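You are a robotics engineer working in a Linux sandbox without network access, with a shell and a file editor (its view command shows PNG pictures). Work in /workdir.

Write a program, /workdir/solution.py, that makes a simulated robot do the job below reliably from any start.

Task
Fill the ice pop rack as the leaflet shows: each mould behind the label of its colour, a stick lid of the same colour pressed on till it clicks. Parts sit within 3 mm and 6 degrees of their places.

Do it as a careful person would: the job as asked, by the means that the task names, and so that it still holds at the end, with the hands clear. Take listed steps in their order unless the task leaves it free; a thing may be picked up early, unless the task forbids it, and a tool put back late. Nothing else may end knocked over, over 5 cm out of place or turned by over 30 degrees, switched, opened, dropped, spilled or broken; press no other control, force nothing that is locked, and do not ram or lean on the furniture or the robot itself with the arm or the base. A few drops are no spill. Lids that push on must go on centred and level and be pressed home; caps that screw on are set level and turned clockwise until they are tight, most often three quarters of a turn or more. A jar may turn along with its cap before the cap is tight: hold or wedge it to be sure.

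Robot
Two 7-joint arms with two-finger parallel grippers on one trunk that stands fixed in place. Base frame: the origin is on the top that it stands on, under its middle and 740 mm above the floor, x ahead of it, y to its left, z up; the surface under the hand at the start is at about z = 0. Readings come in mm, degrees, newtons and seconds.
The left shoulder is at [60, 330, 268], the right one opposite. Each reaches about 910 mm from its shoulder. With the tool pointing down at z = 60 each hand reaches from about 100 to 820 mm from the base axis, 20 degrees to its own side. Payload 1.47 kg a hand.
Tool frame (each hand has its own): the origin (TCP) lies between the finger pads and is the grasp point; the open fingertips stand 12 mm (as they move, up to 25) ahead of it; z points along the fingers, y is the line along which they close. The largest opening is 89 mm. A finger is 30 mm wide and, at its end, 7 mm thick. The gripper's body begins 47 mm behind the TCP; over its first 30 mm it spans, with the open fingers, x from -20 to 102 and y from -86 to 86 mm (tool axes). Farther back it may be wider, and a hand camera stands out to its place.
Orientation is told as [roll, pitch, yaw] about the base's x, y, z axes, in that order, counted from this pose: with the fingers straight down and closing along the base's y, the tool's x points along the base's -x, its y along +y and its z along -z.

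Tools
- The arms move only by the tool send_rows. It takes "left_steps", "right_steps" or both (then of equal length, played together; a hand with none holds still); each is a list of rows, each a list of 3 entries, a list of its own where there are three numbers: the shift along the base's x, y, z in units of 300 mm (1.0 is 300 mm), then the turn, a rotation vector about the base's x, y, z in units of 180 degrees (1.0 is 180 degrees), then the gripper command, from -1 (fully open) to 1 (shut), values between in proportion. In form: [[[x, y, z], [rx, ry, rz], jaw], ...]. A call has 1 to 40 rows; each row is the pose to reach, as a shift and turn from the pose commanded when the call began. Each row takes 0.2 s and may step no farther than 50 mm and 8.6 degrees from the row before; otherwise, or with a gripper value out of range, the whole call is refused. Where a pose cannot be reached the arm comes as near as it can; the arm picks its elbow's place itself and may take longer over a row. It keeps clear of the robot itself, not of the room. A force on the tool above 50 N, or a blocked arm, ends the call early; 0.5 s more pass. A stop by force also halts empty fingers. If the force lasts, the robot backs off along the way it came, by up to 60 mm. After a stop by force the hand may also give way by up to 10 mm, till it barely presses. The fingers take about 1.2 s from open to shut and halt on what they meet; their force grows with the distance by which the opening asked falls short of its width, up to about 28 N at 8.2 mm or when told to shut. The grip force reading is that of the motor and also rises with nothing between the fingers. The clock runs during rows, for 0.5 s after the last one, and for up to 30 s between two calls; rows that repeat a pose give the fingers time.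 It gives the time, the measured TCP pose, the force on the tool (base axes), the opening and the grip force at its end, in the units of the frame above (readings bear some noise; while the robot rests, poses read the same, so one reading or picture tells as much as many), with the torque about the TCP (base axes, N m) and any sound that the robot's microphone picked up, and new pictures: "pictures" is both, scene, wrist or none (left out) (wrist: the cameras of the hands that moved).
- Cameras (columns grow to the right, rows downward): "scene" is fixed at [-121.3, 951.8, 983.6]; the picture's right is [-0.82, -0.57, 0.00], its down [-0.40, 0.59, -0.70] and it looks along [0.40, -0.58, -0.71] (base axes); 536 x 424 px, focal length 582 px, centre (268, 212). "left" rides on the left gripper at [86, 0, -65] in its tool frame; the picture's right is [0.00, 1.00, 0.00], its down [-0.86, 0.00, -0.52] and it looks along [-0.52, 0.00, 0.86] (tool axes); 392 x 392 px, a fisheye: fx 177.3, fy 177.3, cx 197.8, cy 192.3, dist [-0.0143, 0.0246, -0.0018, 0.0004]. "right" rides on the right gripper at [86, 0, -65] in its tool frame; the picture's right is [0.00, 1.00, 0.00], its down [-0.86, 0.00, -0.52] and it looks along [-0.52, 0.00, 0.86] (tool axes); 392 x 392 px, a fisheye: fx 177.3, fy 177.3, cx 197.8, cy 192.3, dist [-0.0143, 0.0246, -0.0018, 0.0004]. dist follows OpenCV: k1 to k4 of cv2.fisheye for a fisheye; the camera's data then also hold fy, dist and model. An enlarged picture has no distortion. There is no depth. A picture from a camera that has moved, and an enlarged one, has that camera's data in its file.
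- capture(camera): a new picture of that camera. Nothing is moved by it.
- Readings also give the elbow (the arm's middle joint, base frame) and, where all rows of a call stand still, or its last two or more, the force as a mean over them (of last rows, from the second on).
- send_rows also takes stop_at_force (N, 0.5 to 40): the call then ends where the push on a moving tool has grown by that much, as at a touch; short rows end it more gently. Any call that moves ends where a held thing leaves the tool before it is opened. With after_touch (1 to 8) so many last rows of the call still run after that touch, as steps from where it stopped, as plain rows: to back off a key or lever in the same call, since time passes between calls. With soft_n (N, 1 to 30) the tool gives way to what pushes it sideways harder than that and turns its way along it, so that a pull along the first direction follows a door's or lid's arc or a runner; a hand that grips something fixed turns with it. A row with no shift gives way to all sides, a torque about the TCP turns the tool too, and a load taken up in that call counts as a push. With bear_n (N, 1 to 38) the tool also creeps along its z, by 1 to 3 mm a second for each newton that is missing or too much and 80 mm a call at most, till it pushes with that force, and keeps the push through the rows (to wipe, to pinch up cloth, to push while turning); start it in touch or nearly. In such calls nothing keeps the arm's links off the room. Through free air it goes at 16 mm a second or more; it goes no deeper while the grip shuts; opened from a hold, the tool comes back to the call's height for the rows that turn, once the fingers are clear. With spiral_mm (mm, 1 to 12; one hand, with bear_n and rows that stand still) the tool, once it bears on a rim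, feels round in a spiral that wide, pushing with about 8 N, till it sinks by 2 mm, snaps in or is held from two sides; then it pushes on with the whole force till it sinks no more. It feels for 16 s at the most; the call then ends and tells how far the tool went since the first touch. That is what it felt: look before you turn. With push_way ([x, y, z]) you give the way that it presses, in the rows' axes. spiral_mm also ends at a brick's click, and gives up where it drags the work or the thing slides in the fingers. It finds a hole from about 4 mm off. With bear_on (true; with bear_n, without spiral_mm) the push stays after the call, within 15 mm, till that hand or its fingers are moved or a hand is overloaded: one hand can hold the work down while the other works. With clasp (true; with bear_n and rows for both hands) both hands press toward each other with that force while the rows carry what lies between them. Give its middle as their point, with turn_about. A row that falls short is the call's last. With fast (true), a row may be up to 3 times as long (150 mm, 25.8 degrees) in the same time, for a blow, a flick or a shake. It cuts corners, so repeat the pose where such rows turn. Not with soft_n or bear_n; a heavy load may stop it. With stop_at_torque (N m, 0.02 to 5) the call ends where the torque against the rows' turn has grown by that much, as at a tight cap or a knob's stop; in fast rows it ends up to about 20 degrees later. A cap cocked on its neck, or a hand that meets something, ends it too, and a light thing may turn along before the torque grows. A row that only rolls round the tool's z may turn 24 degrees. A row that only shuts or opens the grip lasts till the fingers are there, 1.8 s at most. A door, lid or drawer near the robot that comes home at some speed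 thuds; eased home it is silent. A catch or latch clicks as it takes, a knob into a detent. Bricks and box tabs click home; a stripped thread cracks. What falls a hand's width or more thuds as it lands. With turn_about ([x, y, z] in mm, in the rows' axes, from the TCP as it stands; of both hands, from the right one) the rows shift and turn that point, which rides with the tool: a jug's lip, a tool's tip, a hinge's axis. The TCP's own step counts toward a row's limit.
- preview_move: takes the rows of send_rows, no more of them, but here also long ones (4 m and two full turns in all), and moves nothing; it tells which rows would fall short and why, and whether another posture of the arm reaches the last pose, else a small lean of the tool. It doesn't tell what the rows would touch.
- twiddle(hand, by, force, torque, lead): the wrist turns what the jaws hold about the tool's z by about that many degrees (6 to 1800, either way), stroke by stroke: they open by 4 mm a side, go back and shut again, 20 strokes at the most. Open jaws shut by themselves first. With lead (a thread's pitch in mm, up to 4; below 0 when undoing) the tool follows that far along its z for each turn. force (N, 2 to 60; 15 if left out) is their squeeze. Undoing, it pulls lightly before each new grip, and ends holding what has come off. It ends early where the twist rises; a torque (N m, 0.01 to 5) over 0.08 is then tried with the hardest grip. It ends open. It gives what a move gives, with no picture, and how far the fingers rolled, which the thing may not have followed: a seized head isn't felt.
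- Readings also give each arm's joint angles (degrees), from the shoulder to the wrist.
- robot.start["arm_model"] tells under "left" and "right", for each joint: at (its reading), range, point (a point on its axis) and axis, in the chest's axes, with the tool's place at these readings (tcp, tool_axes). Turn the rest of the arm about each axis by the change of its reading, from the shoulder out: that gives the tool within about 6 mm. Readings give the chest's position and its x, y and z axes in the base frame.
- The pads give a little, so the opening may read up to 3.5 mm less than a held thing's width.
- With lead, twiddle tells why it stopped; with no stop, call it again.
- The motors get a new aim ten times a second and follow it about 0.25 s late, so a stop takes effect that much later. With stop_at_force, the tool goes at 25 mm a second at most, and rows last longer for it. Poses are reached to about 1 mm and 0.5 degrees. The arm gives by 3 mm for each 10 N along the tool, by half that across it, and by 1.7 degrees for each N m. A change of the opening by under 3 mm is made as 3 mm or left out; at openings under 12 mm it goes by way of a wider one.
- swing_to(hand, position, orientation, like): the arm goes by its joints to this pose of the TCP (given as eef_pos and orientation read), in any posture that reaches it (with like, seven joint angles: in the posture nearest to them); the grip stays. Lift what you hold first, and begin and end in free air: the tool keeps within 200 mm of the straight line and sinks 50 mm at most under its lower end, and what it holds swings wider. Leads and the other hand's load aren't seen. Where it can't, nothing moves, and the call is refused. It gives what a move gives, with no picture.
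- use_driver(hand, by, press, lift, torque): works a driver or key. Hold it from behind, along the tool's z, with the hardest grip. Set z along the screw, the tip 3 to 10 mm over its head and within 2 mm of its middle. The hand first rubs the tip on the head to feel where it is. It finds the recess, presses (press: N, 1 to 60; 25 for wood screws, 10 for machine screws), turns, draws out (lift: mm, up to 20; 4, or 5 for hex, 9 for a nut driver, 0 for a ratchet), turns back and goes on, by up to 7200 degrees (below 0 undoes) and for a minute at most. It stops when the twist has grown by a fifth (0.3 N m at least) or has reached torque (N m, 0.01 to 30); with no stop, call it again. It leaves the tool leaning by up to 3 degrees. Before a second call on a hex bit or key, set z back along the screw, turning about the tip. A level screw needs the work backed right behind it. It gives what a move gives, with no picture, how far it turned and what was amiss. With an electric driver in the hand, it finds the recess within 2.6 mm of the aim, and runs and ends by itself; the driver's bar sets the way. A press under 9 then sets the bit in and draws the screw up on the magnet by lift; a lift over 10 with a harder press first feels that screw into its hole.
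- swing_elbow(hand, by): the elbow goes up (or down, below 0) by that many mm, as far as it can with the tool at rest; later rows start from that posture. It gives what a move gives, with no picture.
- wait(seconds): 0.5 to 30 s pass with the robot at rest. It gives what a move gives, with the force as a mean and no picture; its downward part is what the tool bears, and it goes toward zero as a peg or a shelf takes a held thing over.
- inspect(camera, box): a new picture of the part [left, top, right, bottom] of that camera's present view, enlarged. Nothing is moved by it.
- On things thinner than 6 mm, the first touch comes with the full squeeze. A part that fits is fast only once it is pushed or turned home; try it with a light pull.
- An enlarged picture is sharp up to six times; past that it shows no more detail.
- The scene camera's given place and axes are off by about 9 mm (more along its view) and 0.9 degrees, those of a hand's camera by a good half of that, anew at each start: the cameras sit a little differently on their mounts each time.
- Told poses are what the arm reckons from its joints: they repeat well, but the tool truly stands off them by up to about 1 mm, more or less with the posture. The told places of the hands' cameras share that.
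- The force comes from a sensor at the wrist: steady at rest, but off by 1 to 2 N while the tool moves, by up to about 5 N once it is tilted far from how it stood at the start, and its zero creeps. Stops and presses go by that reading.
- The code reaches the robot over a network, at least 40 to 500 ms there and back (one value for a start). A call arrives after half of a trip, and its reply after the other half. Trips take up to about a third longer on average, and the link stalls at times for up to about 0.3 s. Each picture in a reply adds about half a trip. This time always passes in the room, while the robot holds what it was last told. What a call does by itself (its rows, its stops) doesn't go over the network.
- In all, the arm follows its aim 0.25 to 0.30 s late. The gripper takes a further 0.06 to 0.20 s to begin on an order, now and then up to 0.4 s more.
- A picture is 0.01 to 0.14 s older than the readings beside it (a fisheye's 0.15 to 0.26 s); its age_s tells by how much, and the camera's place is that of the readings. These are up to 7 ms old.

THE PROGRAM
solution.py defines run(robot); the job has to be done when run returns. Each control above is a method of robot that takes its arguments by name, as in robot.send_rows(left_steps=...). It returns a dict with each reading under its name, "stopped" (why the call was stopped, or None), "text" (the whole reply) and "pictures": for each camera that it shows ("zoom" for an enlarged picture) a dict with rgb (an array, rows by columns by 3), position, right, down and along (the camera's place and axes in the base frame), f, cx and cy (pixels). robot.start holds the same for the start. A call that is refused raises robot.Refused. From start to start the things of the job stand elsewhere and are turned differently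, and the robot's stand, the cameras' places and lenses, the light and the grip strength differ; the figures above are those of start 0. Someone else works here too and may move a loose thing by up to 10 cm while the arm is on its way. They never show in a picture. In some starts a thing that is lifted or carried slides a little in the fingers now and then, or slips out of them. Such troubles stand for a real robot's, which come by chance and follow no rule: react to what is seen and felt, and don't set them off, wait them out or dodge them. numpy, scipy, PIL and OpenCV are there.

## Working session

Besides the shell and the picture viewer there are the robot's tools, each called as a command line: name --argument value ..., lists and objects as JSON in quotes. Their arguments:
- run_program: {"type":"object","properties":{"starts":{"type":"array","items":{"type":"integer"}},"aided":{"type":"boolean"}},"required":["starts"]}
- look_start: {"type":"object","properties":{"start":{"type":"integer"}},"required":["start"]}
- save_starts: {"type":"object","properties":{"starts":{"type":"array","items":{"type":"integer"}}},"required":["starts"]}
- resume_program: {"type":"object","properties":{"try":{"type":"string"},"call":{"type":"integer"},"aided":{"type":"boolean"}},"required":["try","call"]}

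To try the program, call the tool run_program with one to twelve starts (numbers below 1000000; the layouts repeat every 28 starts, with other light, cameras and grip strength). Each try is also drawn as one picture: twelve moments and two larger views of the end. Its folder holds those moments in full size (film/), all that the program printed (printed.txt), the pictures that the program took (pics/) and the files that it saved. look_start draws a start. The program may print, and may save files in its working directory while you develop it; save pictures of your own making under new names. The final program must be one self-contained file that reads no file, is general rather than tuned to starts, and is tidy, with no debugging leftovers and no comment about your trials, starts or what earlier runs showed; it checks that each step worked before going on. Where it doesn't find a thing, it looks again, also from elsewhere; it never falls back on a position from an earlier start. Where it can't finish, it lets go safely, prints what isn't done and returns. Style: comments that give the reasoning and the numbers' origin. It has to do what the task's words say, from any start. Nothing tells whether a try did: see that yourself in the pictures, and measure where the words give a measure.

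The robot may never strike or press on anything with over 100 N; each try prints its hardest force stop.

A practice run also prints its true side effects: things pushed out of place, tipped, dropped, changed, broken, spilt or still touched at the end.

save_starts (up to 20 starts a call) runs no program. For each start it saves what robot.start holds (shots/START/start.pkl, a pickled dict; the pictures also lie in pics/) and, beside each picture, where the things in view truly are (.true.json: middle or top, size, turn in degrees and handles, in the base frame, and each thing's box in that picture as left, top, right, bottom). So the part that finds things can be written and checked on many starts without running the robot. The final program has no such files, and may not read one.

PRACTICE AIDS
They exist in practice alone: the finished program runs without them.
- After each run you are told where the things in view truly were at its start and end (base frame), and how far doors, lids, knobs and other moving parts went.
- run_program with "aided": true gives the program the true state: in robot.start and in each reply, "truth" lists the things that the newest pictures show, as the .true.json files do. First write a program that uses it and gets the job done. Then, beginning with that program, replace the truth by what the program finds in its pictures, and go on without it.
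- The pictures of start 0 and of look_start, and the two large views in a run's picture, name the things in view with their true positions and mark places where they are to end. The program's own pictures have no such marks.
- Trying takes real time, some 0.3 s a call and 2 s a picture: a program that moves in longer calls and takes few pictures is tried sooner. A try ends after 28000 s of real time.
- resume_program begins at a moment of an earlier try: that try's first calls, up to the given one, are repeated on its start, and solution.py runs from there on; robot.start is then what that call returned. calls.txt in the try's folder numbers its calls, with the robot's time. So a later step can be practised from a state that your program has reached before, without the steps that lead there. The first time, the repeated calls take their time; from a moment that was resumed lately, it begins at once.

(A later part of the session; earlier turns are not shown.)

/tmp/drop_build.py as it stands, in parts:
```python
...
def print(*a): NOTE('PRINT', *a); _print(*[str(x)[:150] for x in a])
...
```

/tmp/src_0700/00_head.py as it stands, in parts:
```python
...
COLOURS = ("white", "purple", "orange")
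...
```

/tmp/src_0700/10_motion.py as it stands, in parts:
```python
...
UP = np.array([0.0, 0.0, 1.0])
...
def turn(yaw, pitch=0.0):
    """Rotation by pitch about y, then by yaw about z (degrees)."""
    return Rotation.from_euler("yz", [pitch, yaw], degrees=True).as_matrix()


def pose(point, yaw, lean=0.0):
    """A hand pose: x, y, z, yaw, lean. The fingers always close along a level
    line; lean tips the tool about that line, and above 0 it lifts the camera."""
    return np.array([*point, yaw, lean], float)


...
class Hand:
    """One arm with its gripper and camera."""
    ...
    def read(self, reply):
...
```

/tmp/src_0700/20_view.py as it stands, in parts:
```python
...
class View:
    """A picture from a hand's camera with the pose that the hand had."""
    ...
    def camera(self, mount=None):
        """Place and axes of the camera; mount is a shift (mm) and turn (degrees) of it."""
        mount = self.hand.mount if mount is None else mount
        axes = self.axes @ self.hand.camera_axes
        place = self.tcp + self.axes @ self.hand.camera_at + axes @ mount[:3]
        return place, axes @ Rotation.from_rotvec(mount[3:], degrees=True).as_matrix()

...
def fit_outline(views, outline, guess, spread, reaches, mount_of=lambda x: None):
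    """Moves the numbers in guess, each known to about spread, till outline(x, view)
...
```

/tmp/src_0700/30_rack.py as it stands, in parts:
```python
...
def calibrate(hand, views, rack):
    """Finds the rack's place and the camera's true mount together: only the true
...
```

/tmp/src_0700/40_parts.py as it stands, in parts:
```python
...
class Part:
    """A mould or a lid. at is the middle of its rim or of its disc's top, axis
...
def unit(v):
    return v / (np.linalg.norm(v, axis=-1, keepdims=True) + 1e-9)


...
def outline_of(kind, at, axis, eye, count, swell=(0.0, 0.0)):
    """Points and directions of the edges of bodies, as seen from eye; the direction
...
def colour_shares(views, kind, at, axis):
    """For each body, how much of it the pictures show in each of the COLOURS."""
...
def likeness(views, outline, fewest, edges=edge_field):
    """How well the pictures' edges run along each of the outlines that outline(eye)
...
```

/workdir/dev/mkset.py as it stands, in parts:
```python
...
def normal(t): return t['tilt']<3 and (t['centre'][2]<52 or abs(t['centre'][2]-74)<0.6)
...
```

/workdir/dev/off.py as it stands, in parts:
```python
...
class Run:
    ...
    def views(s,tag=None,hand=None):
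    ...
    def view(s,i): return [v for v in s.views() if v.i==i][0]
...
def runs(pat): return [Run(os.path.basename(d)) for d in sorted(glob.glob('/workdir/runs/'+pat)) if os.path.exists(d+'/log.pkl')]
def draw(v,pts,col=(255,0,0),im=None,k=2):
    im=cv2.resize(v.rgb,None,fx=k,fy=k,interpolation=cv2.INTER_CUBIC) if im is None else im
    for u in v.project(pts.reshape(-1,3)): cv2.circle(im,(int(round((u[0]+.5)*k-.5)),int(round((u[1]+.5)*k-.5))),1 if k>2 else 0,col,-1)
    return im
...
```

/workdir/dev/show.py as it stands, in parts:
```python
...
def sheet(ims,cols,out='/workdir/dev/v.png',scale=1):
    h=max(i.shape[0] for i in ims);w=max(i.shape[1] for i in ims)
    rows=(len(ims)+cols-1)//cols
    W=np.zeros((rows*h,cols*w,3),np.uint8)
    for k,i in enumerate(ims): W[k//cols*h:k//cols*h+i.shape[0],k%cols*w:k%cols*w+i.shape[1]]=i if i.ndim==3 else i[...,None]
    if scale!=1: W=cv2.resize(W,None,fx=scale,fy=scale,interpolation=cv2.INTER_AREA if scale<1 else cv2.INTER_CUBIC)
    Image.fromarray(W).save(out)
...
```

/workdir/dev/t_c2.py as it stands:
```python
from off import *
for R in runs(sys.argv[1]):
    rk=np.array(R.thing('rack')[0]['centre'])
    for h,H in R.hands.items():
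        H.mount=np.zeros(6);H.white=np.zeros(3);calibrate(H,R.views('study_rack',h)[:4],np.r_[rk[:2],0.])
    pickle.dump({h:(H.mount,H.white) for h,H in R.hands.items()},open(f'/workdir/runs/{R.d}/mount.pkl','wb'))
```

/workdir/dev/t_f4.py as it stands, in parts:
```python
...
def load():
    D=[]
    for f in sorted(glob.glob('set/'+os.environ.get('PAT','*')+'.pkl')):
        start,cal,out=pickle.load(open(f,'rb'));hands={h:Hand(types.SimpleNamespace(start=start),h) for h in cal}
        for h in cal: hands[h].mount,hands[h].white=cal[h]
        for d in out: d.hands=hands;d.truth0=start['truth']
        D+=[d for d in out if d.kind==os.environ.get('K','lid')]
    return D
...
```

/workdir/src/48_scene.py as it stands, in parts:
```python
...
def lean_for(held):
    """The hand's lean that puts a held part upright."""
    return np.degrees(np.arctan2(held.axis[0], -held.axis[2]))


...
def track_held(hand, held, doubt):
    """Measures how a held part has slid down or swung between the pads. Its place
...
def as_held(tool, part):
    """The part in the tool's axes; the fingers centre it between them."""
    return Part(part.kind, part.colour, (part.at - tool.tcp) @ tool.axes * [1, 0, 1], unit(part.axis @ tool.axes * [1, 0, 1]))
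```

```bash
cd /workdir && awk -F'[# ]' '$2>=104 && $2<=136' runs/023_start65/notes.txt | grep -v "  seen" | cut -c1-170; cat dev/show.py | head -20; cd dev; python3 t_c2.py '023_start65' 2>&1 | tail -1; cat lg.py
```

```text
#107 grasp the white mould [145.3 426.8  71.4 216.3 -20. ]
#110 gap 41.0
#113 rack [309.2, 99.5, -0.0] [0.73]
#113 held [-6. -3.] 0.82 0.98 [-2.9  0.7  0. ] [-0.32  0.   -0.95]
#114 rack [309.0, 99.7, -0.3] [0.65]
#114 held [ 0. -3.] 0.82 0.87 [-1.5  0.5 -1.5] [-0.3   0.   -0.95]
#115 rack [309.2, 99.9, -0.1] [0.73]
#115 held [-3.  0.] 0.78 0.77 [ 0.2  0.5 -6.3] [-0.32  0.   -0.95]
#117    t=313.4 ['insert', 'advance'] stopped in row 3 (left hand): the force on the tool changed by as much 
#117 touch 45.7 [-0.5 -0.9  0.5] 41.0
#118 rack [309.3, 99.7, -0.1] [0.74]
#118 held [ 1.5 -3. ] 0.83 0.87 [ 1.8  0.5 -4.9] [-0.29  0.   -0.96]
#119 rack [309.0, 99.5, -0.1] [0.75]
#119 held [-1.5 -3. ] 0.75 0.71 [ 4.8  0.4 -8.7] [-0.24 -0.   -0.97]
#120 rack [309.9, 99.6, -0.2] [0.71]
#120 held [4.5 9. ] 0.7 0.67 [ 3.9  0.  -4.3] [-0.38 -0.   -0.93]
#122    t=320.0 ['insert', 'advance'] stopped in row 4 (left hand): the force on the tool changed by as much 
#122 touch 39.8 [-0.6 -0.8  1.6] 40.6
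#123 rack [309.4, 99.5, -0.2] [0.79]
#123 held [ 4.5 15. ] 0.65 0.7 [ 5.3  0.  -1.2] [-0.63  0.   -0.78]
#124 rack [308.9, 99.7, -0.2] [0.78]
#124 held [ 4.5 12. ] 0.49 0.58 [8.8 0.7 0.8] [-0.78 -0.   -0.62]
#125 rack [308.5, 99.2, -0.3] [0.63]
#125 held [ 7.5 12. ] 0.41 0.62 [15.  -0.3  2.6] [-0.88  0.   -0.47]
#127    t=329.1 ['insert', 'advance'] stopped in row 9 (left hand): the force on the tool changed by as much 
#127 touch 12.8 [-1.  -1.3  3.3] 40.6
#129 in place mould 3 1 nothing
#135 in place mould 3 3 nothing
#135 PRINT the white mould doesn't sit in its place; trying again
import sys,pickle,numpy as np,cv2
from PIL import Image
def sheet(ims,cols,out='/workdir/dev/v.png',scale=1):
    h=max(i.shape[0] for i in ims);w=max(i.shape[1] for i in ims)
    rows=(len(ims)+cols-1)//cols
    W=np.zeros((rows*h,cols*w,3),np.uint8)
    for k,i in enumerate(ims): W[k//cols*h:k//cols*h+i.shape[0],k%cols*w:k%cols*w+i.shape[1]]=i if i.ndim==3 else i[...,None]
    if scale!=1: W=cv2.resize(W,None,fx=scale,fy=scale,interpolation=cv2.INTER_AREA if scale<1 else cv2.INTER_CUBIC)
    Image.fromarray(W).save(out)
if __name__=='__main__':
    L=pickle.load(open(sys.argv[1]+'/log.pkl','rb'));ims=[]
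    for k,(tag,h,r) in enumerate(L):
        if tag=='start':continue
        if len(sys.argv)>2 and not any(tag.startswith(a) for a in sys.argv[2].split(',')): continue
        for c,p in (r.get('pictures') or {}).items():
            if c=='scene' and tag[-1]!='S': continue
            im=p['rgb'].copy();cv2.putText(im,f'{k} {tag}',(3,15),0,.55,(255,255,0),1);ims.append(im)
    sheet(ims,4)
IndexError: list index out of range
import pickle,sys,numpy as np
def load(d): return pickle.load(open(f'/workdir/runs/{d}/log.pkl','rb'))
def line(i,e):
    n,k,r,st=e
    h='left' if 'left_steps' in k else 'right' if 'right_steps' in k else None
    s=f"#{i} {n} {st[-1] if st else ''} {'/'.join(st[1:4])} t={r.get('clock')}"
    if n=='preview_move': return s+' '+r['text'][:150]
    if h: s+=f" rows={len(k[h+'_steps'])} {r[h+'_eef_pos']} {r[h+'_orientation']} F={r[h+'_wrist_force']} gap={r[h+'_finger_gap']} q={np.round(r[h+'_joint angles']).astype(int).tolist()} el={r[h+'_elbow']}"
    ex=[l for l in r['text'].split('\n') if not l.startswith(('left_','right_','left joints','right joints','clock','chest','stops so'))]
    return (s+' '+str(ex if ex else '')).replace(', ',',')[:420]
if __name__=='__main__':
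    L=load(sys.argv[1])
    for i in range(int(sys.argv[2]),min(len(L),int(sys.argv[3])+1)): print(line(i,L[i]))
```

```bash
cd /workdir/dev && cat > t_c3.py <<'E'
from off import *
for R in runs(sys.argv[1]):
    if os.path.exists(f'/workdir/runs/{R.d}/mount.pkl'): continue
    import re
    rk=np.array(re.search(r'rack search \S+ \[(.*?)\]',[l for l in open(f'/workdir/runs/{R.d}/notes.txt') if 'rack search' in l and float(l.split()[3])>0.6][0])[1].split(),float)
    for h,H in R.hands.items():
        H.mount=np.zeros(6);H.white=np.zeros(3);calibrate(H,R.views('study_rack',h)[:4],rk)
    pickle.dump({h:(H.mount,H.white) for h,H in R.hands.items()},open(f'/workdir/runs/{R.d}/mount.pkl','wb'))
E
OMP_NUM_THREADS=1 python3 t_c3.py '023_*' && python3 - <<'E'
from off import *
R=Run('023_start65');V=[v for v in R.views() if 106<=v.i<=129];ims=[]
for v in V:
    im=cv2.resize(v.rgb[90:330,78:318],None,fx=1.6,fy=1.6,interpolation=cv2.INTER_CUBIC);cv2.putText(im,str(v.i),(3,18),0,.7,(255,255,0),2);ims.append(im)
sheet(ims,4)
E
python3 lg.py 023_start65 108 117 | cut -c1-250
```

```text
#108 send_rows  go/pick/advance t=290.6 rows=6 [157.6,436.0,113.6] [0.0,-20.3,-143.2] F=[0.7,0.4,-0.1] gap=59.7 q=[-47,-43,4,170,0,73,-8] el=[-47.0,207.9,518.2] 
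#109 send_rows  go/pick/advance t=293.2 rows=10 [145.2,426.7,71.2] [-0.2,-19.7,-143.6] F=[0.6,0.5,0.0] gap=59.7 q=[-48,-41,5,178,0,63,-9] el=[-40.2,212.9,522.9] 
#110 send_rows  grip/pick/advance t=295.2 rows=1 [145.3,426.8,71.5] [-0.2,-19.7,-143.6] F=[0.3,0.6,0.3] gap=41.0 q=[-48,-41,5,177,0,63,-9] el=[-39.9,212.0,523.0] 
#111 preview_move  choose/plan_entry/advance t=None every row is in reach
#112 send_rows  go/lift/insert t=301.5 rows=28 [145.2,426.8,163.8] [-0.1,-19.7,-143.6] F=[0.9,0.6,-0.3] gap=41.0 q=[-48,-54,4,167,0,87,-9] el=[-78.0,175.1,481.8] 
#113 send_rows  go/insert/advance t=307.8 rows=28 [271.4,175.2,163.9] [-0.2,-19.8,89.5] F=[-0.4,-0.5,0.6] gap=41.0 q=[7,-32,38,152,4,67,-54] el=[-66.1,312.9,536.8] 
#114 send_rows  go/insert/advance t=309.6 rows=5 [270.1,175.7,124.8] [-0.1,-18.7,90.0] F=[-0.6,-1.1,0.5] gap=41.0 q=[7,-28,40,156,4,59,-51] el=[-47.0,307.8,544.9] 
#115 send_rows  go/insert/advance t=310.9 rows=2 [270.7,176.4,123.4] [-0.2,-17.7,89.5] F=[-0.4,-0.7,0.4] gap=41.0 q=[7,-29,39,157,5,58,-53] el=[-50.0,309.9,544.2] 
#116 send_rows  go/insert/advance t=312.2 rows=2 [270.2,179.9,120.8] [-0.1,-18.4,90.1] F=[-0.5,-1.0,0.7] gap=41.0 q=[7,-28,40,157,5,58,-52] el=[-47.9,309.1,544.8] 
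#117 send_rows  insert/advance/fill t=313.4 rows=9 [270.8,179.2,115.8] [-0.1,-18.4,90.0] F=[-0.5,-0.9,0.5] gap=41.0 q=[6,-28,40,157,4,57,-51] el=[-42.8,308.1,546.0] ["stopped in row 3 (left hand): the force on the tool changed by as much as was asked
```

View /workdir/dev/v.png

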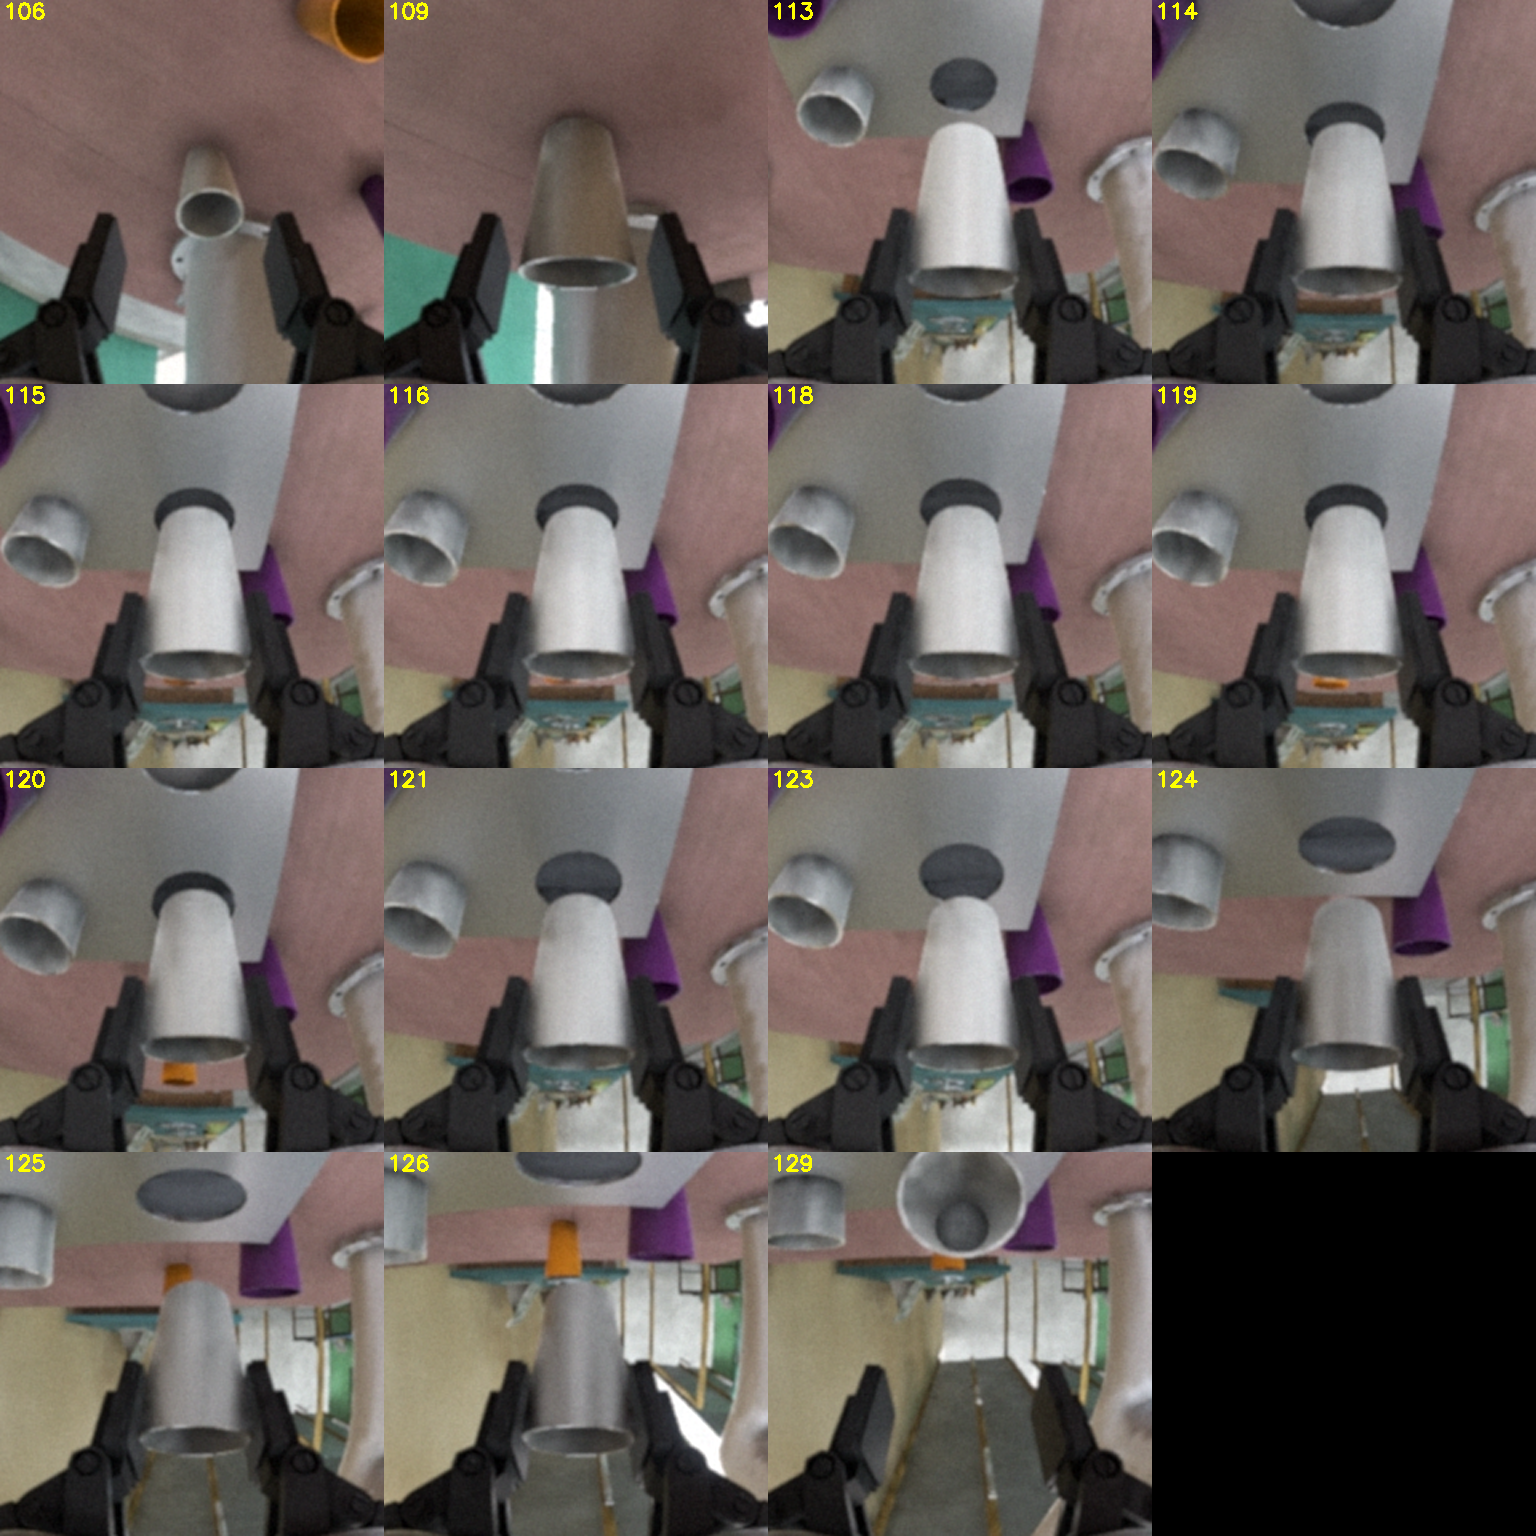

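```bash
cd /workdir/dev && cat t_held.py mkheld.py; grep "#106   seen" ../runs/023_start65/notes.txt; python3 - <<'E'
from off import *
R=Run('023_start65');ims=[]
v=R.view(109);part=Part('mould','white',[143.2,425.2,67])
import re
l=[l for l in open('/workdir/runs/023_start65/notes.txt') if l.startswith('#106   seen mould white')][0]
part.at=np.array(re.search(r'\[(.*?)\]',l)[1].split(),float)
H=R.hands['left'];H.read(R.log[110][2]);held=as_held(H,part);print(held.at,held.axis)
est={113:([-2.9,0.7,0],[-0.32,0,-0.95]),114:([-1.5,.5,-1.5],[-.3,0,-.95]),115:([.2,.5,-6.3],[-.32,0,-.95])}
for i in (109,113,114,115):
    v=R.view(i);eye=v.camera()[0]
    def o(a,x): p,d=outline_of('mould',v.tcp+v.axes@np.array(a),v.axes@unit(np.array(x)),eye,48);return p[np.isfinite(d[:,0])]
    im=draw(v,o(held.at,held.axis),k=6)
    if i in est: im=draw(v,o(*est[i]),(0,0,255),im,k=6)
    ims.append(im[150*6:285*6,150*6:255*6])
sheet(ims,4,scale=0.75)
E
```

```text
from off import *
import off
from multiprocessing import Pool
off.NOTE=lambda *a:None;cv2.setNumThreads(1)
D=[d for d in pickle.load(open('held.pkl','rb')) if d.t['tilt']<=1]
def view_of(d):
    H=Hand(types.SimpleNamespace(start=d.start),d.h);H.read(d.read);H.mount,H.white=d.cal;H.aim=pose(H.tcp,H.angles[2],H.angles[1]);H.view=View(d.p,H);return H
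def one(k):
    d=D[k];H=view_of(d);rng=np.random.default_rng(k);true=np.array(d.t['centre'])+[0,0,33.3 if d.kind=='mould' else 7.8]
    held=as_held(H,Part(d.kind,d.t['name'].split()[0],true));held.at[0]+=rng.normal(0,0.7)
    if k%2:
        held.at[2]-=rng.uniform(0,8)
        if d.kind=='mould': T=turn(0,rng.uniform(-10,10));held.at,held.axis=T@held.at,T@held.axis
    for _ in range(3): track_held(H,held,float(os.environ.get('DOUBT',0.3)))
    L=67 if d.kind=='mould' else 8;e=held.at-(true-H.tcp)@H.axes;eb=held.at-L*held.axis-(true-L*UP-H.tcp)@H.axes
    return e[0],e[2],eb[0],lean_for(held)-H.angles[1]
with Pool(2) as P: E=np.array(P.map(one,range(len(D)),8))
for kind in('mould','lid'):
    m=np.array([d.kind==kind for d in D]);e=E[m]
    print(kind,m.sum(),'x,z,bottom x,lean: mean',e.mean(0).round(1),'sd',e.std(0).round(1),'p98',np.percentile(abs(e),98,0).round(1),'max',abs(e).max(0).round(1))
if len(sys.argv)>1:
    from drops import crop
    bad=sorted([k for k,d in enumerate(D) if d.kind=='lid'],key=lambda k:-np.hypot(*E[k,:2]))[:10];ims=[]
    for k in bad:
        d=D[k];H=view_of(d);true=np.array(d.t['centre'])+[0,0,7.8];print(d.run,d.i,k%2,d.t['name'][:6],'lean',H.angles[1],'gap',H.gap,((true-H.tcp)@H.axes).round(1),E[k,:2].round(1))
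        H.view.rgb=d.p['rgb'];ims.append(crop(H.view,true,40,3,true+ring(23.5)[0]))
    cv2.imwrite('v.png',np.hstack(ims[:6])[...,::-1])
# data set of the pictures of held parts, with the true pose in tool axes
from off import *
N=types.SimpleNamespace;out=[]
for d in sorted(glob.glob('/workdir/runs/'+sys.argv[1])):
    if not os.path.exists(d+'/mount.pkl'): continue
    R=Run(os.path.basename(d));last=R.log[0][2];g=None;start={k:v for k,v in last.items() if k!='truth'};start['pictures']={h:{k:v for k,v in last['pictures'][h].items() if k!='rgb'} for h in('left','right')}
    notes={}
    for l in open(d+'/notes.txt'):
        w=l.split()
        if len(w)>2 and w[1]=='held': notes[int(w[0][1:])]=l.strip()
    for i,(n,k,r,st) in enumerate(R.log):
        if 'left_eef_pos' in r: last=r
        if 'pick' in st[:3] and n=='send_rows': g=i
        for h,p in (r.get('pictures') or {}).items():
            if i in notes and h in R.hands:
                H=R.hands[h];H.read(last);T=[t for t in r.get('truth',[]) if 'mould' in t['name'] or 'lid' in t['name']]
                kind='mould' if H.gap>25 else 'lid';T=[t for t in T if kind in t['name']]
                if not T: continue
                t=min(T,key=lambda t:np.linalg.norm(t['centre']-H.tcp-35*H.axes[:,2]))
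                out.append(N(run=R.d,i=i,grasp=g,h=h,p=p,read={k:v for k,v in last.items() if k.startswith(h)},start=start,cal=(H.mount,H.white),kind=kind,t=t,note=notes[i]))
    del R
pickle.dump(out,open('held.pkl','wb'));print(len(out))
#106   seen mould white [143.6 425.5  67. ] 0.66 0.76 0.25
[-0.49759612  0.          4.95776047] [-0.33709708 -0.         -0.94146989]
```

View /workdir/dev/v.png

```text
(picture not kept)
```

```bash
cd /workdir/dev && OMP_NUM_THREADS=1 timeout 400 python3 mkheld.py '0[0-2]*' ; python3 - <<'E'
from off import *
D=pickle.load(open('held.pkl','rb'));G={}
for d in D:
    H=Hand(types.SimpleNamespace(start=d.start),d.h);H.read(d.read)
    true=np.array(d.t['centre'])+[0,0,33.3 if d.kind=='mould' else 7.8]
    G.setdefault((d.run,d.grasp,d.kind),[]).append((d.i,((true-H.tcp)@H.axes).round(1).tolist(),d.t['tilt'],round(H.angles[1]),H.gap))
print(len(G))
for k,L in G.items():
    a=np.array([l[1] for l in L]);z0=6 if k[2]=='mould' else 28
    if abs(a[:,0]).max()>2.8 or abs(a[:,2]-z0).max()>3.5 or max(l[2] for l in L)>2:
        if not k[0].startswith(('019','017','018','014')): print(k,L[0],L[-1][1:3] if len(L)>1 else '')
E
```

```text
285
('012_start1', 76, 'mould') (79, [3.4, 0.5, 4.9], 0, -25, 41.6) ([3.4, 0.2, 4.6], 0)
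('012_start10', 223, 'lid') (226, [7.4, -0.2, 30.5], 0, -20, 7.2) ([7.7, -0.4, 30.1], 0)
('012_start10', 247, 'lid') (250, [-6.9, -0.2, 31.6], 0, 25, 6.7) 
('012_start11', 139, 'lid') (142, [-1.2, -0.9, 32.4], 0, 0, 6.8) 
('012_start11', 211, 'lid') (214, [8.2, -0.3, 30.6], 0, -25, 7.2) ([8.2, -0.5, 31.1], 0)
('012_start11', 236, 'lid') (239, [-8.3, -0.6, 31.4], 0, 25, 6.8) ([-9.0, -0.5, 31.5], 0)
('012_start11', 258, 'lid') (261, [-3.6, -0.2, 29.9], 0, 10, 6.8) 
('012_start17', 178, 'lid') (181, [1.0, -0.2, 33.1], 0, 0, 6.7) 
('012_start17', 204, 'lid') (207, [0.9, 0.0, 38.9], 0, 0, 6.7) 
('012_start17', 227, 'lid') (230, [4.3, -0.0, 30.3], 0, -15, 6.7) 
('012_start17', 251, 'lid') (254, [9.7, 0.3, 35.8], 1, -20, 7.0) 
('012_start3', 238, 'lid') (241, [6.8, 0.2, 29.5], 0, -15, 6.9) 
('012_start4', 241, 'lid') (244, [8.7, -0.4, 29.9], 0, -25, 7.2) 
('012_start8', 83, 'mould') (86, [0.7, 0.1, 6.3], 0, -25, 41.3) ([2.0, 0.1, 6.1], 2)
('012_start8', 211, 'lid') (214, [5.1, -0.9, 29.4], 0, -15, 6.8) 
('012_start8', 272, 'lid') (275, [-10.6, -0.2, 31.2], 0, 35, 6.8) 
('016_start26', 306, 'lid') (309, [-1.8, 0.3, 34.3], 0, 0, 6.6) 
('016_start26', 330, 'lid') (333, [6.9, -0.3, 33.7], 0, -15, 6.6) 
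('016_start27', 243, 'lid') (246, [5.5, -0.1, 33.8], 0, -10, 6.8) 
('016_start28', 217, 'lid') (220, [-0.3, 0.4, 32.2], 0, 0, 6.8) 
('016_start36', 156, 'lid') (159, [0.6, 0.0, 34.6], 0, 0, 6.8) 
('016_start36', 181, 'lid') (184, [-3.1, 0.5, 34.6], 0, 5, 6.8) 
('016_start36', 225, 'lid') (228, [7.5, 0.5, 34.4], 0, -15, 6.8) ([7.4, -0.0, 34.7], 0)
('016_start36', 247, 'lid') (250, [15.2, 0.0, 29.7], 0, -34, 7.2) 
('016_start36', 268, 'lid') (271, [-13.0, -0.0, 31.1], 0, 30, 6.8) ([-12.7, 0.6, 30.9], 0)
('016_start43', 256, 'lid') (259, [0.7, -0.1, 47.9], 0, 0, 6.8) 
('016_start45', 113, 'mould') (116, [-0.1, 0.6, 0.8], 1, -25, 39.9) ([0.4, -0.2, 0.5], 1)
('016_start45', 224, 'lid') (227, [5.1, 0.3, 33.8], 0, -10, 6.8) 
('016_start45', 247, 'lid') (250, [11.0, -0.1, 32.2], 0, -20, 7.2) 
('016_start46', 43, 'mould') (46, [2.0, -0.6, 12.0], 0, 0, 41.2) 
('016_start46', 153, 'lid') (156, [-0.1, -0.4, 34.6], 1, 0, 6.7) 
('016_start46', 242, 'lid') (245, [9.9, -0.2, 41.7], 0, -15, 6.7) 
('016_start50', 180, 'lid') (183, [0.9, -0.1, 32.7], 0, 0, 6.8) 
('016_start50', 203, 'lid') (206, [6.5, -0.1, 33.7], 0, -15, 6.8) 
('016_start50', 224, 'lid') (227, [13.3, -0.3, 30.9], 0, -30, 7.3) 
('016_start50', 247, 'lid') (250, [-10.8, -0.4, 32.8], 0, 25, 6.8) ([-10.8, 0.0, 32.5], 0)
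('020_start38', 340, 'lid') (343, [7.0, -0.2, 33.1], 0, -15, 6.8) ([7.9, 0.4, 33.9], 0)
('020_start38', 362, 'lid') (365, [-10.8, 0.1, 32.9], 0, 25, 6.8) ([-10.2, -0.3, 31.9], 0)
('020_start39', 283, 'lid') (286, [10.1, 0.3, 32.3], 0, -25, 7.2) ([10.6, 0.8, 32.7], 0)
('020_start39', 338, 'lid') (341, [-5.9, 0.8, 44.4], 0, 15, 6.8) ([-5.9, 0.8, 43.9], 0)
('020_start39', 363, 'lid') (366, [-3.6, 0.6, 33.7], 0, 10, 6.8) ([-2.8, 1.0, 33.9], 0)
('020_start40', 72, 'mould') (75, [0.7, -0.8, 6.5], 0, 0, 40.8) ([-15.6, -1.5, 9.2], 29)
('020_start40', 373, 'lid') (376, [-5.2, -0.2, 33.8], 0, 10, 6.8) ([-4.1, 0.4, 33.8], 0)Traceback (most recent call last):
  File "/workdir/dev/mkheld.py", line 8, in <module>
    for l in open(d+'/notes.txt'):
             ~~~~^^^^^^^^^^^^^^^^
FileNotFoundError: [Errno 2] No such file or directory: '/workdir/runs/008_start12/notes.txt'
```

```bash
cd /workdir/dev && sed -i "s/if not os.path.exists(d+'\/mount.pkl'): continue/if not os.path.exists(d+'\/mount.pkl') or not os.path.exists(d+'\/notes.txt'): continue/" mkheld.py && OMP_NUM_THREADS=1 timeout 400 python3 mkheld.py '0[12]*' ; cat > t_h3.py <<'E'
# in-hand estimator for moulds: errors with the belief right (A) and off in x (B) and in all (C)
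from off import *
import off
from multiprocessing import Pool
off.NOTE=lambda *a:None;cv2.setNumThreads(1)
if os.environ.get('X'): exec(open(os.environ['X']).read(),off.__dict__)
KIND=os.environ.get('KIND','mould')
D=[d for d in pickle.load(open('held.pkl','rb')) if d.t['tilt']<=1 and d.kind==KIND]
def view_of(d):
    H=Hand(types.SimpleNamespace(start=d.start),d.h);H.read(d.read);H.mount,H.white=d.cal;H.aim=pose(H.tcp,H.angles[2],H.angles[1]);H.view=View(d.p,H);return H
def one(k):
    d=D[k];H=view_of(d);rng=np.random.default_rng(k);true=np.array(d.t['centre'])+[0,0,33.3 if d.kind=='mould' else 7.8];out=[]
    for case in 'ABC':
        held=as_held(H,Part(d.kind,d.t['name'].split()[0],true));held.at[0]+=rng.normal(0,0.7)
        if case!='A': held.at[0]+=rng.choice([-1,1])*rng.uniform(3,8)
        if case=='C':
            held.at[2]-=rng.uniform(0,8)
            if d.kind=='mould': T=turn(0,rng.uniform(-10,10));held.at,held.axis=T@held.at,T@held.axis
        for _ in range(int(os.environ.get('N',2))): off.track_held(H,held,float(os.environ.get('DOUBT',0.3)))
        L=67 if d.kind=='mould' else 8;lv=turn(H.angles[2])
        e=(H.tcp+H.axes@held.at-true)@lv;eb=(H.tcp+H.axes@(held.at-L*held.axis)-(true-L*UP))@lv
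        out.append((e[0],e[2],eb[0],lean_for(held)-H.angles[1]))
    return out
if __name__=='__main__':
  with Pool(2) as P: E=np.array(P.map(one,range(len(D)),8))
  W=np.array(['white' in d.t['name'] for d in D]);LE=np.array([abs(d.read[d.h+'_orientation'][1])>9 for d in D])
  for c in range(3):
    for nm,m in (('white',W&~LE),('other',~W&~LE),('leaned',LE)):
        e=E[m,c];print('ABC'[c],nm,m.sum(),'x,z,bx,lean mean',e.mean(0).round(1),'sd',e.std(0).round(1),'max',abs(e).max(0).round(1),'|bx|>3: %.2f'%(abs(e[:,2])>3).mean())
  if KIND=='mould':
    R=Run('023_start65');H=R.hands['left'];out=[]
    for i in (113,114,115,116,118,119,120,121):
        v=R.view(i);H.read(R.log[i][2]);H.view=v;H.aim=pose(H.tcp,H.angles[2],H.angles[1]);held=Part('mould','white',[-0.5,0,4.96],[-0.337,0,-0.941])
        off.track_held(H,held,float(os.environ.get('DOUBT',0.3)));out.append((*held.at[[0,2]].round(1).tolist(),round(lean_for(held))))
    print(out)
E
time OMP_NUM_THREADS=1 python3 t_h3.py
```

```text
711
A white 86 x,z,bx,lean mean [-0.2  1.4 -0.3 -0.1] sd [0.6 1.1 0.6 0.4] max [1.3 3.8 1.6 1. ] |bx|>3: 0.00
A other 187 x,z,bx,lean mean [ 0.2  0.6 -0.2 -0.4] sd [0.6 0.7 0.7 0.5] max [1.8 2.4 1.8 1.3] |bx|>3: 0.00
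A leaned 78 x,z,bx,lean mean [ 0.1  1.  -0.3 -0.3] sd [0.6 0.8 0.7 0.5] max [1.8 4.7 1.9 1.8] |bx|>3: 0.00
B white 86 x,z,bx,lean mean [ 0.4 -0.  -2.2 -2.2] sd [5.8 5.6 7.4 2.3] max [ 9.  13.6 15.5  6.7] |bx|>3: 0.70
B other 187 x,z,bx,lean mean [-0.1  0.7 -2.6 -2.1] sd [5.3 4.6 6.9 2.5] max [ 9.   9.2 15.4  7.1] |bx|>3: 0.53
B leaned 78 x,z,bx,lean mean [-0.3  0.8 -1.5 -1. ] sd [5.  3.5 6.3 3. ] max [10.5 14.1 18.9  9.3] |bx|>3: 0.33
C white 86 x,z,bx,lean mean [-0.9  1.3 -3.1 -1.8] sd [5.4 5.2 6.7 2.4] max [ 8.7 10.3 16.1  6.7] |bx|>3: 0.62
C other 187 x,z,bx,lean mean [-0.8  1.2 -3.9 -2.6] sd [5.6 4.9 7.4 2.6] max [ 8.9 11.4 15.6  7.4] |bx|>3: 0.66
C leaned 78 x,z,bx,lean mean [-1.1  1.2 -1.9 -0.7] sd [5.  3.3 6.1 3.4] max [10.8 14.8 21.8 10.5] |bx|>3: 0.37
[(-2.7, -0.1, -18), (-2.3, -0.7, -18), (-2.4, -0.1, -19), (-2.5, -0.5, -18), (-2.5, -0.6, -19), (-2.5, 0.4, -20), (-2.1, -0.6, -19), (0.5, 2.6, -40)]
real	2m27.904s
user	4m42.486s
sys	0m3.992s
```

```bash
cd /workdir/dev && cat > /tmp/x1.py <<'E'
import os
PEN=float(os.environ.get('PEN',0.005));PX=float(os.environ.get('PX',1.5));SW=float(os.environ.get('SW',0.5))
def fit_part(views, part, shift, tilt, axes=np.eye(3)):
    def posed(x):
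        return part.at + axes @ x[:3], Rotation.from_rotvec(axes @ x[3:6], degrees=True).apply(part.axis)
    x, shares = fit_outline(views, lambda x, view: outline_of(part.kind, *posed(x), view.camera()[0], 48, x[6:]),
                            np.zeros(8), np.r_[shift, tilt, SW, SW], (3, 2, 2))
    part.at, part.axis = posed(x)
    return max(shares)
def track_held(hand, held, doubt):
    view, level = hand.view, turn(hand.aim[3])
    swings = np.arange(-24.0, 25.0, 3.0) if held.kind == "mould" else [0.0]
    tried = np.array(list(itertools.product(np.arange(-10.0, 11.0, 2.0), np.arange(-6.0, 25.0, 1.5), swings)))
    frames = view.axes @ Rotation.from_euler("y", tried[:, 2:], degrees=True).as_matrix()
    at = view.tcp + frames @ held.at + tried[:, :1] * level[:, 0] - tried[:, 1:2] * UP
    axis = frames @ held.axis
    scores = likeness([view], lambda eye: outline_of(held.kind, at, axis, eye, 28), 8)
    scores *= colour_shares([view], held.kind, at, axis)[:, COLOURS.index(held.colour)] > 0.5
    best = (scores - PEN * np.linalg.norm(tried*[float(os.environ.get('WX',1)),1,1], axis=1)).argmax()
    part = Part(held.kind, held.colour, at[best], axis[best])
    share = fit_part([view], part, (PX, 0.3, 4), (0.01, 3 if held.kind == "mould" else 0.01, 0.01), level)
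    if scores[best] > 0.35 and share > 0.55:
        in_hand = as_held(view, part)
        held.at, held.axis = in_hand.at, in_hand.axis
E
sed -i "s/^def view_of/D=D[::int(os.environ.get('EVERY',1))]\ndef view_of/" t_h3.py
export OMP_NUM_THREADS=1 X=/tmp/x1.py N=1 EVERY=2; for o in "PX=1.5" "PX=4" "PX=4 SW=0.15"; do echo $o; env $o python3 t_h3.py; done
```

```text
PX=1.5
A white 41 x,z,bx,lean mean [ 0.9  0.3  0.4 -0.4] sd [1.2 1.7 1.  0.5] max [2.8 3.4 2.7 1.5] |bx|>3: 0.00
A other 94 x,z,bx,lean mean [ 1.   0.1  0.2 -0.7] sd [0.7 0.6 0.8 0.6] max [2.3 1.7 2.3 1.7] |bx|>3: 0.00
A leaned 41 x,z,bx,lean mean [ 0.8  0.5  0.1 -0.6] sd [1.  0.9 1.  0.5] max [2.2 2.6 2.5 1.7] |bx|>3: 0.00
B white 41 x,z,bx,lean mean [ 0.7  0.4  0.3 -0.3] sd [1.3 1.7 1.  0.6] max [2.6 3.6 2.1 1.7] |bx|>3: 0.00
B other 94 x,z,bx,lean mean [ 1.1  0.1  0.2 -0.7] sd [0.8 0.6 0.8 0.5] max [2.9 1.3 2.5 1.8] |bx|>3: 0.00
B leaned 41 x,z,bx,lean mean [ 0.9  0.4  0.2 -0.7] sd [1.1 0.9 1.  0.6] max [3.2 3.4 2.8 1.8] |bx|>3: 0.00
C white 41 x,z,bx,lean mean [ 0.6  0.6  0.3 -0.3] sd [1.4 1.8 1.2 0.5] max [3.  3.7 2.7 1.6] |bx|>3: 0.00
C other 94 x,z,bx,lean mean [ 1.1 -0.   0.2 -0.7] sd [1.1 1.3 1.  0.6] max [ 8.6 10.8  6.4  1.8] |bx|>3: 0.01
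C leaned 41 x,z,bx,lean mean [ 0.4  0.6 -0.5 -0.7] sd [3.2 1.5 3.9 0.9] max [18.8  8.3 24.2  4.6] |bx|>3: 0.02
[(-3.3, 0.4, -19), (-1.1, -1.8, -18), (-5.4, 2.7, -20), (-5.5, 2.8, -20), (-4.9, 2.1, -21), (-5.3, 2.5, -21), (-4.5, 1.8, -21), (-7.4, 0.8, -22)]
PX=4
A white 41 x,z,bx,lean mean [ 0.4  0.7  0.1 -0.2] sd [1.4 1.9 1.1 0.5] max [2.5 4.2 2.3 1.4] |bx|>3: 0.00
A other 94 x,z,bx,lean mean [ 0.5  0.5 -0.2 -0.6] sd [0.7 0.6 0.7 0.6] max [2.  1.8 1.7 1.6] |bx|>3: 0.00
A leaned 41 x,z,bx,lean mean [ 0.5  0.6 -0.1 -0.5] sd [1.1 0.9 1.  0.6] max [3.3 2.7 2.3 1.4] |bx|>3: 0.00
B white 41 x,z,bx,lean mean [ 0.2  0.9 -0.  -0.2] sd [1.5 1.9 1.1 0.6] max [2.6 4.  1.9 1.7] |bx|>3: 0.00
B other 94 x,z,bx,lean mean [ 0.6  0.5 -0.1 -0.6] sd [0.7 0.6 0.8 0.6] max [2.2 1.7 1.7 1.7] |bx|>3: 0.00
B leaned 41 x,z,bx,lean mean [ 0.5  0.6 -0.1 -0.5] sd [1.1 0.9 1.1 0.6] max [3.1 3.  2.5 1.5] |bx|>3: 0.00
C white 41 x,z,bx,lean mean [ 0.1  1.  -0.1 -0.2] sd [1.4 1.8 1.2 0.5] max [2.4 4.2 2.3 1.5] |bx|>3: 0.00
C other 94 x,z,bx,lean mean [ 0.7  0.3 -0.1 -0.6] sd [1.2 1.4 1.  0.6] max [ 9.8 12.   7.2  2.3] |bx|>3: 0.01
C leaned 41 x,z,bx,lean mean [-0.   0.8 -0.7 -0.6] sd [3.3 1.5 3.9 0.8] max [19.6  8.8 24.7  4.4] |bx|>3: 0.02
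[(-3.3, 0.4, -19), (-0.6, -2.3, -17), (-5.4, 2.6, -20), (-5.4, 2.7, -20), (-5.0, 2.2, -21), (-5.2, 2.4, -21), (-4.7, 1.9, -21), (-6.8, 0.4, -21)]
PX=4 SW=0.15
A white 41 x,z,bx,lean mean [ 1.1 -0.2  1.1 -0.1] sd [1.2 1.6 0.9 0.6] max [3.  2.7 2.6 1.2] |bx|>3: 0.00
A other 94 x,z,bx,lean mean [ 1.7 -0.9  1.5 -0.2] sd [0.7 0.5 0.7 0.6] max [3.8 2.3 3.  1.4] |bx|>3: 0.01
A leaned 41 x,z,bx,lean mean [ 1.7 -0.1  1.2 -0.5] sd [1.  0.8 0.8 0.6] max [3.2 2.7 3.  1.6] |bx|>3: 0.02
B white 41 x,z,bx,lean mean [ 1.1 -0.1  1.  -0. ] sd [1.2 1.6 0.8 0.6] max [3.  2.7 2.6 1.8] |bx|>3: 0.00
B other 94 x,z,bx,lean mean [ 1.8 -0.9  1.5 -0.2] sd [0.8 0.5 0.7 0.6] max [3.8 2.2 3.1 1.4] |bx|>3: 0.01
B leaned 41 x,z,bx,lean mean [ 1.8 -0.1  1.2 -0.5] sd [1.  0.9 0.8 0.6] max [3.4 3.  2.9 1.6] |bx|>3: 0.00
C white 41 x,z,bx,lean mean [0.9 0.1 1.  0. ] sd [1.3 1.6 0.9 0.5] max [2.8 2.7 2.6 1.3] |bx|>3: 0.00
C other 94 x,z,bx,lean mean [ 1.8 -1.   1.5 -0.3] sd [1.  1.2 0.9 0.6] max [ 8.8 11.1  6.4  2.1] |bx|>3: 0.01
C leaned 41 x,z,bx,lean mean [ 1.2  0.1  0.5 -0.6] sd [3.3 1.6 3.9 0.9] max [18.5  8.3 23.8  4.5] |bx|>3: 0.02
[(-3.6, 0.6, -19), (-1.6, -1.4, -17), (-5.4, 2.7, -20), (-5.4, 2.7, -20), (-5.2, 2.4, -21), (-5.3, 2.5, -21), (-5.0, 2.3, -21), (-6.8, 0.4, -21)]
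```

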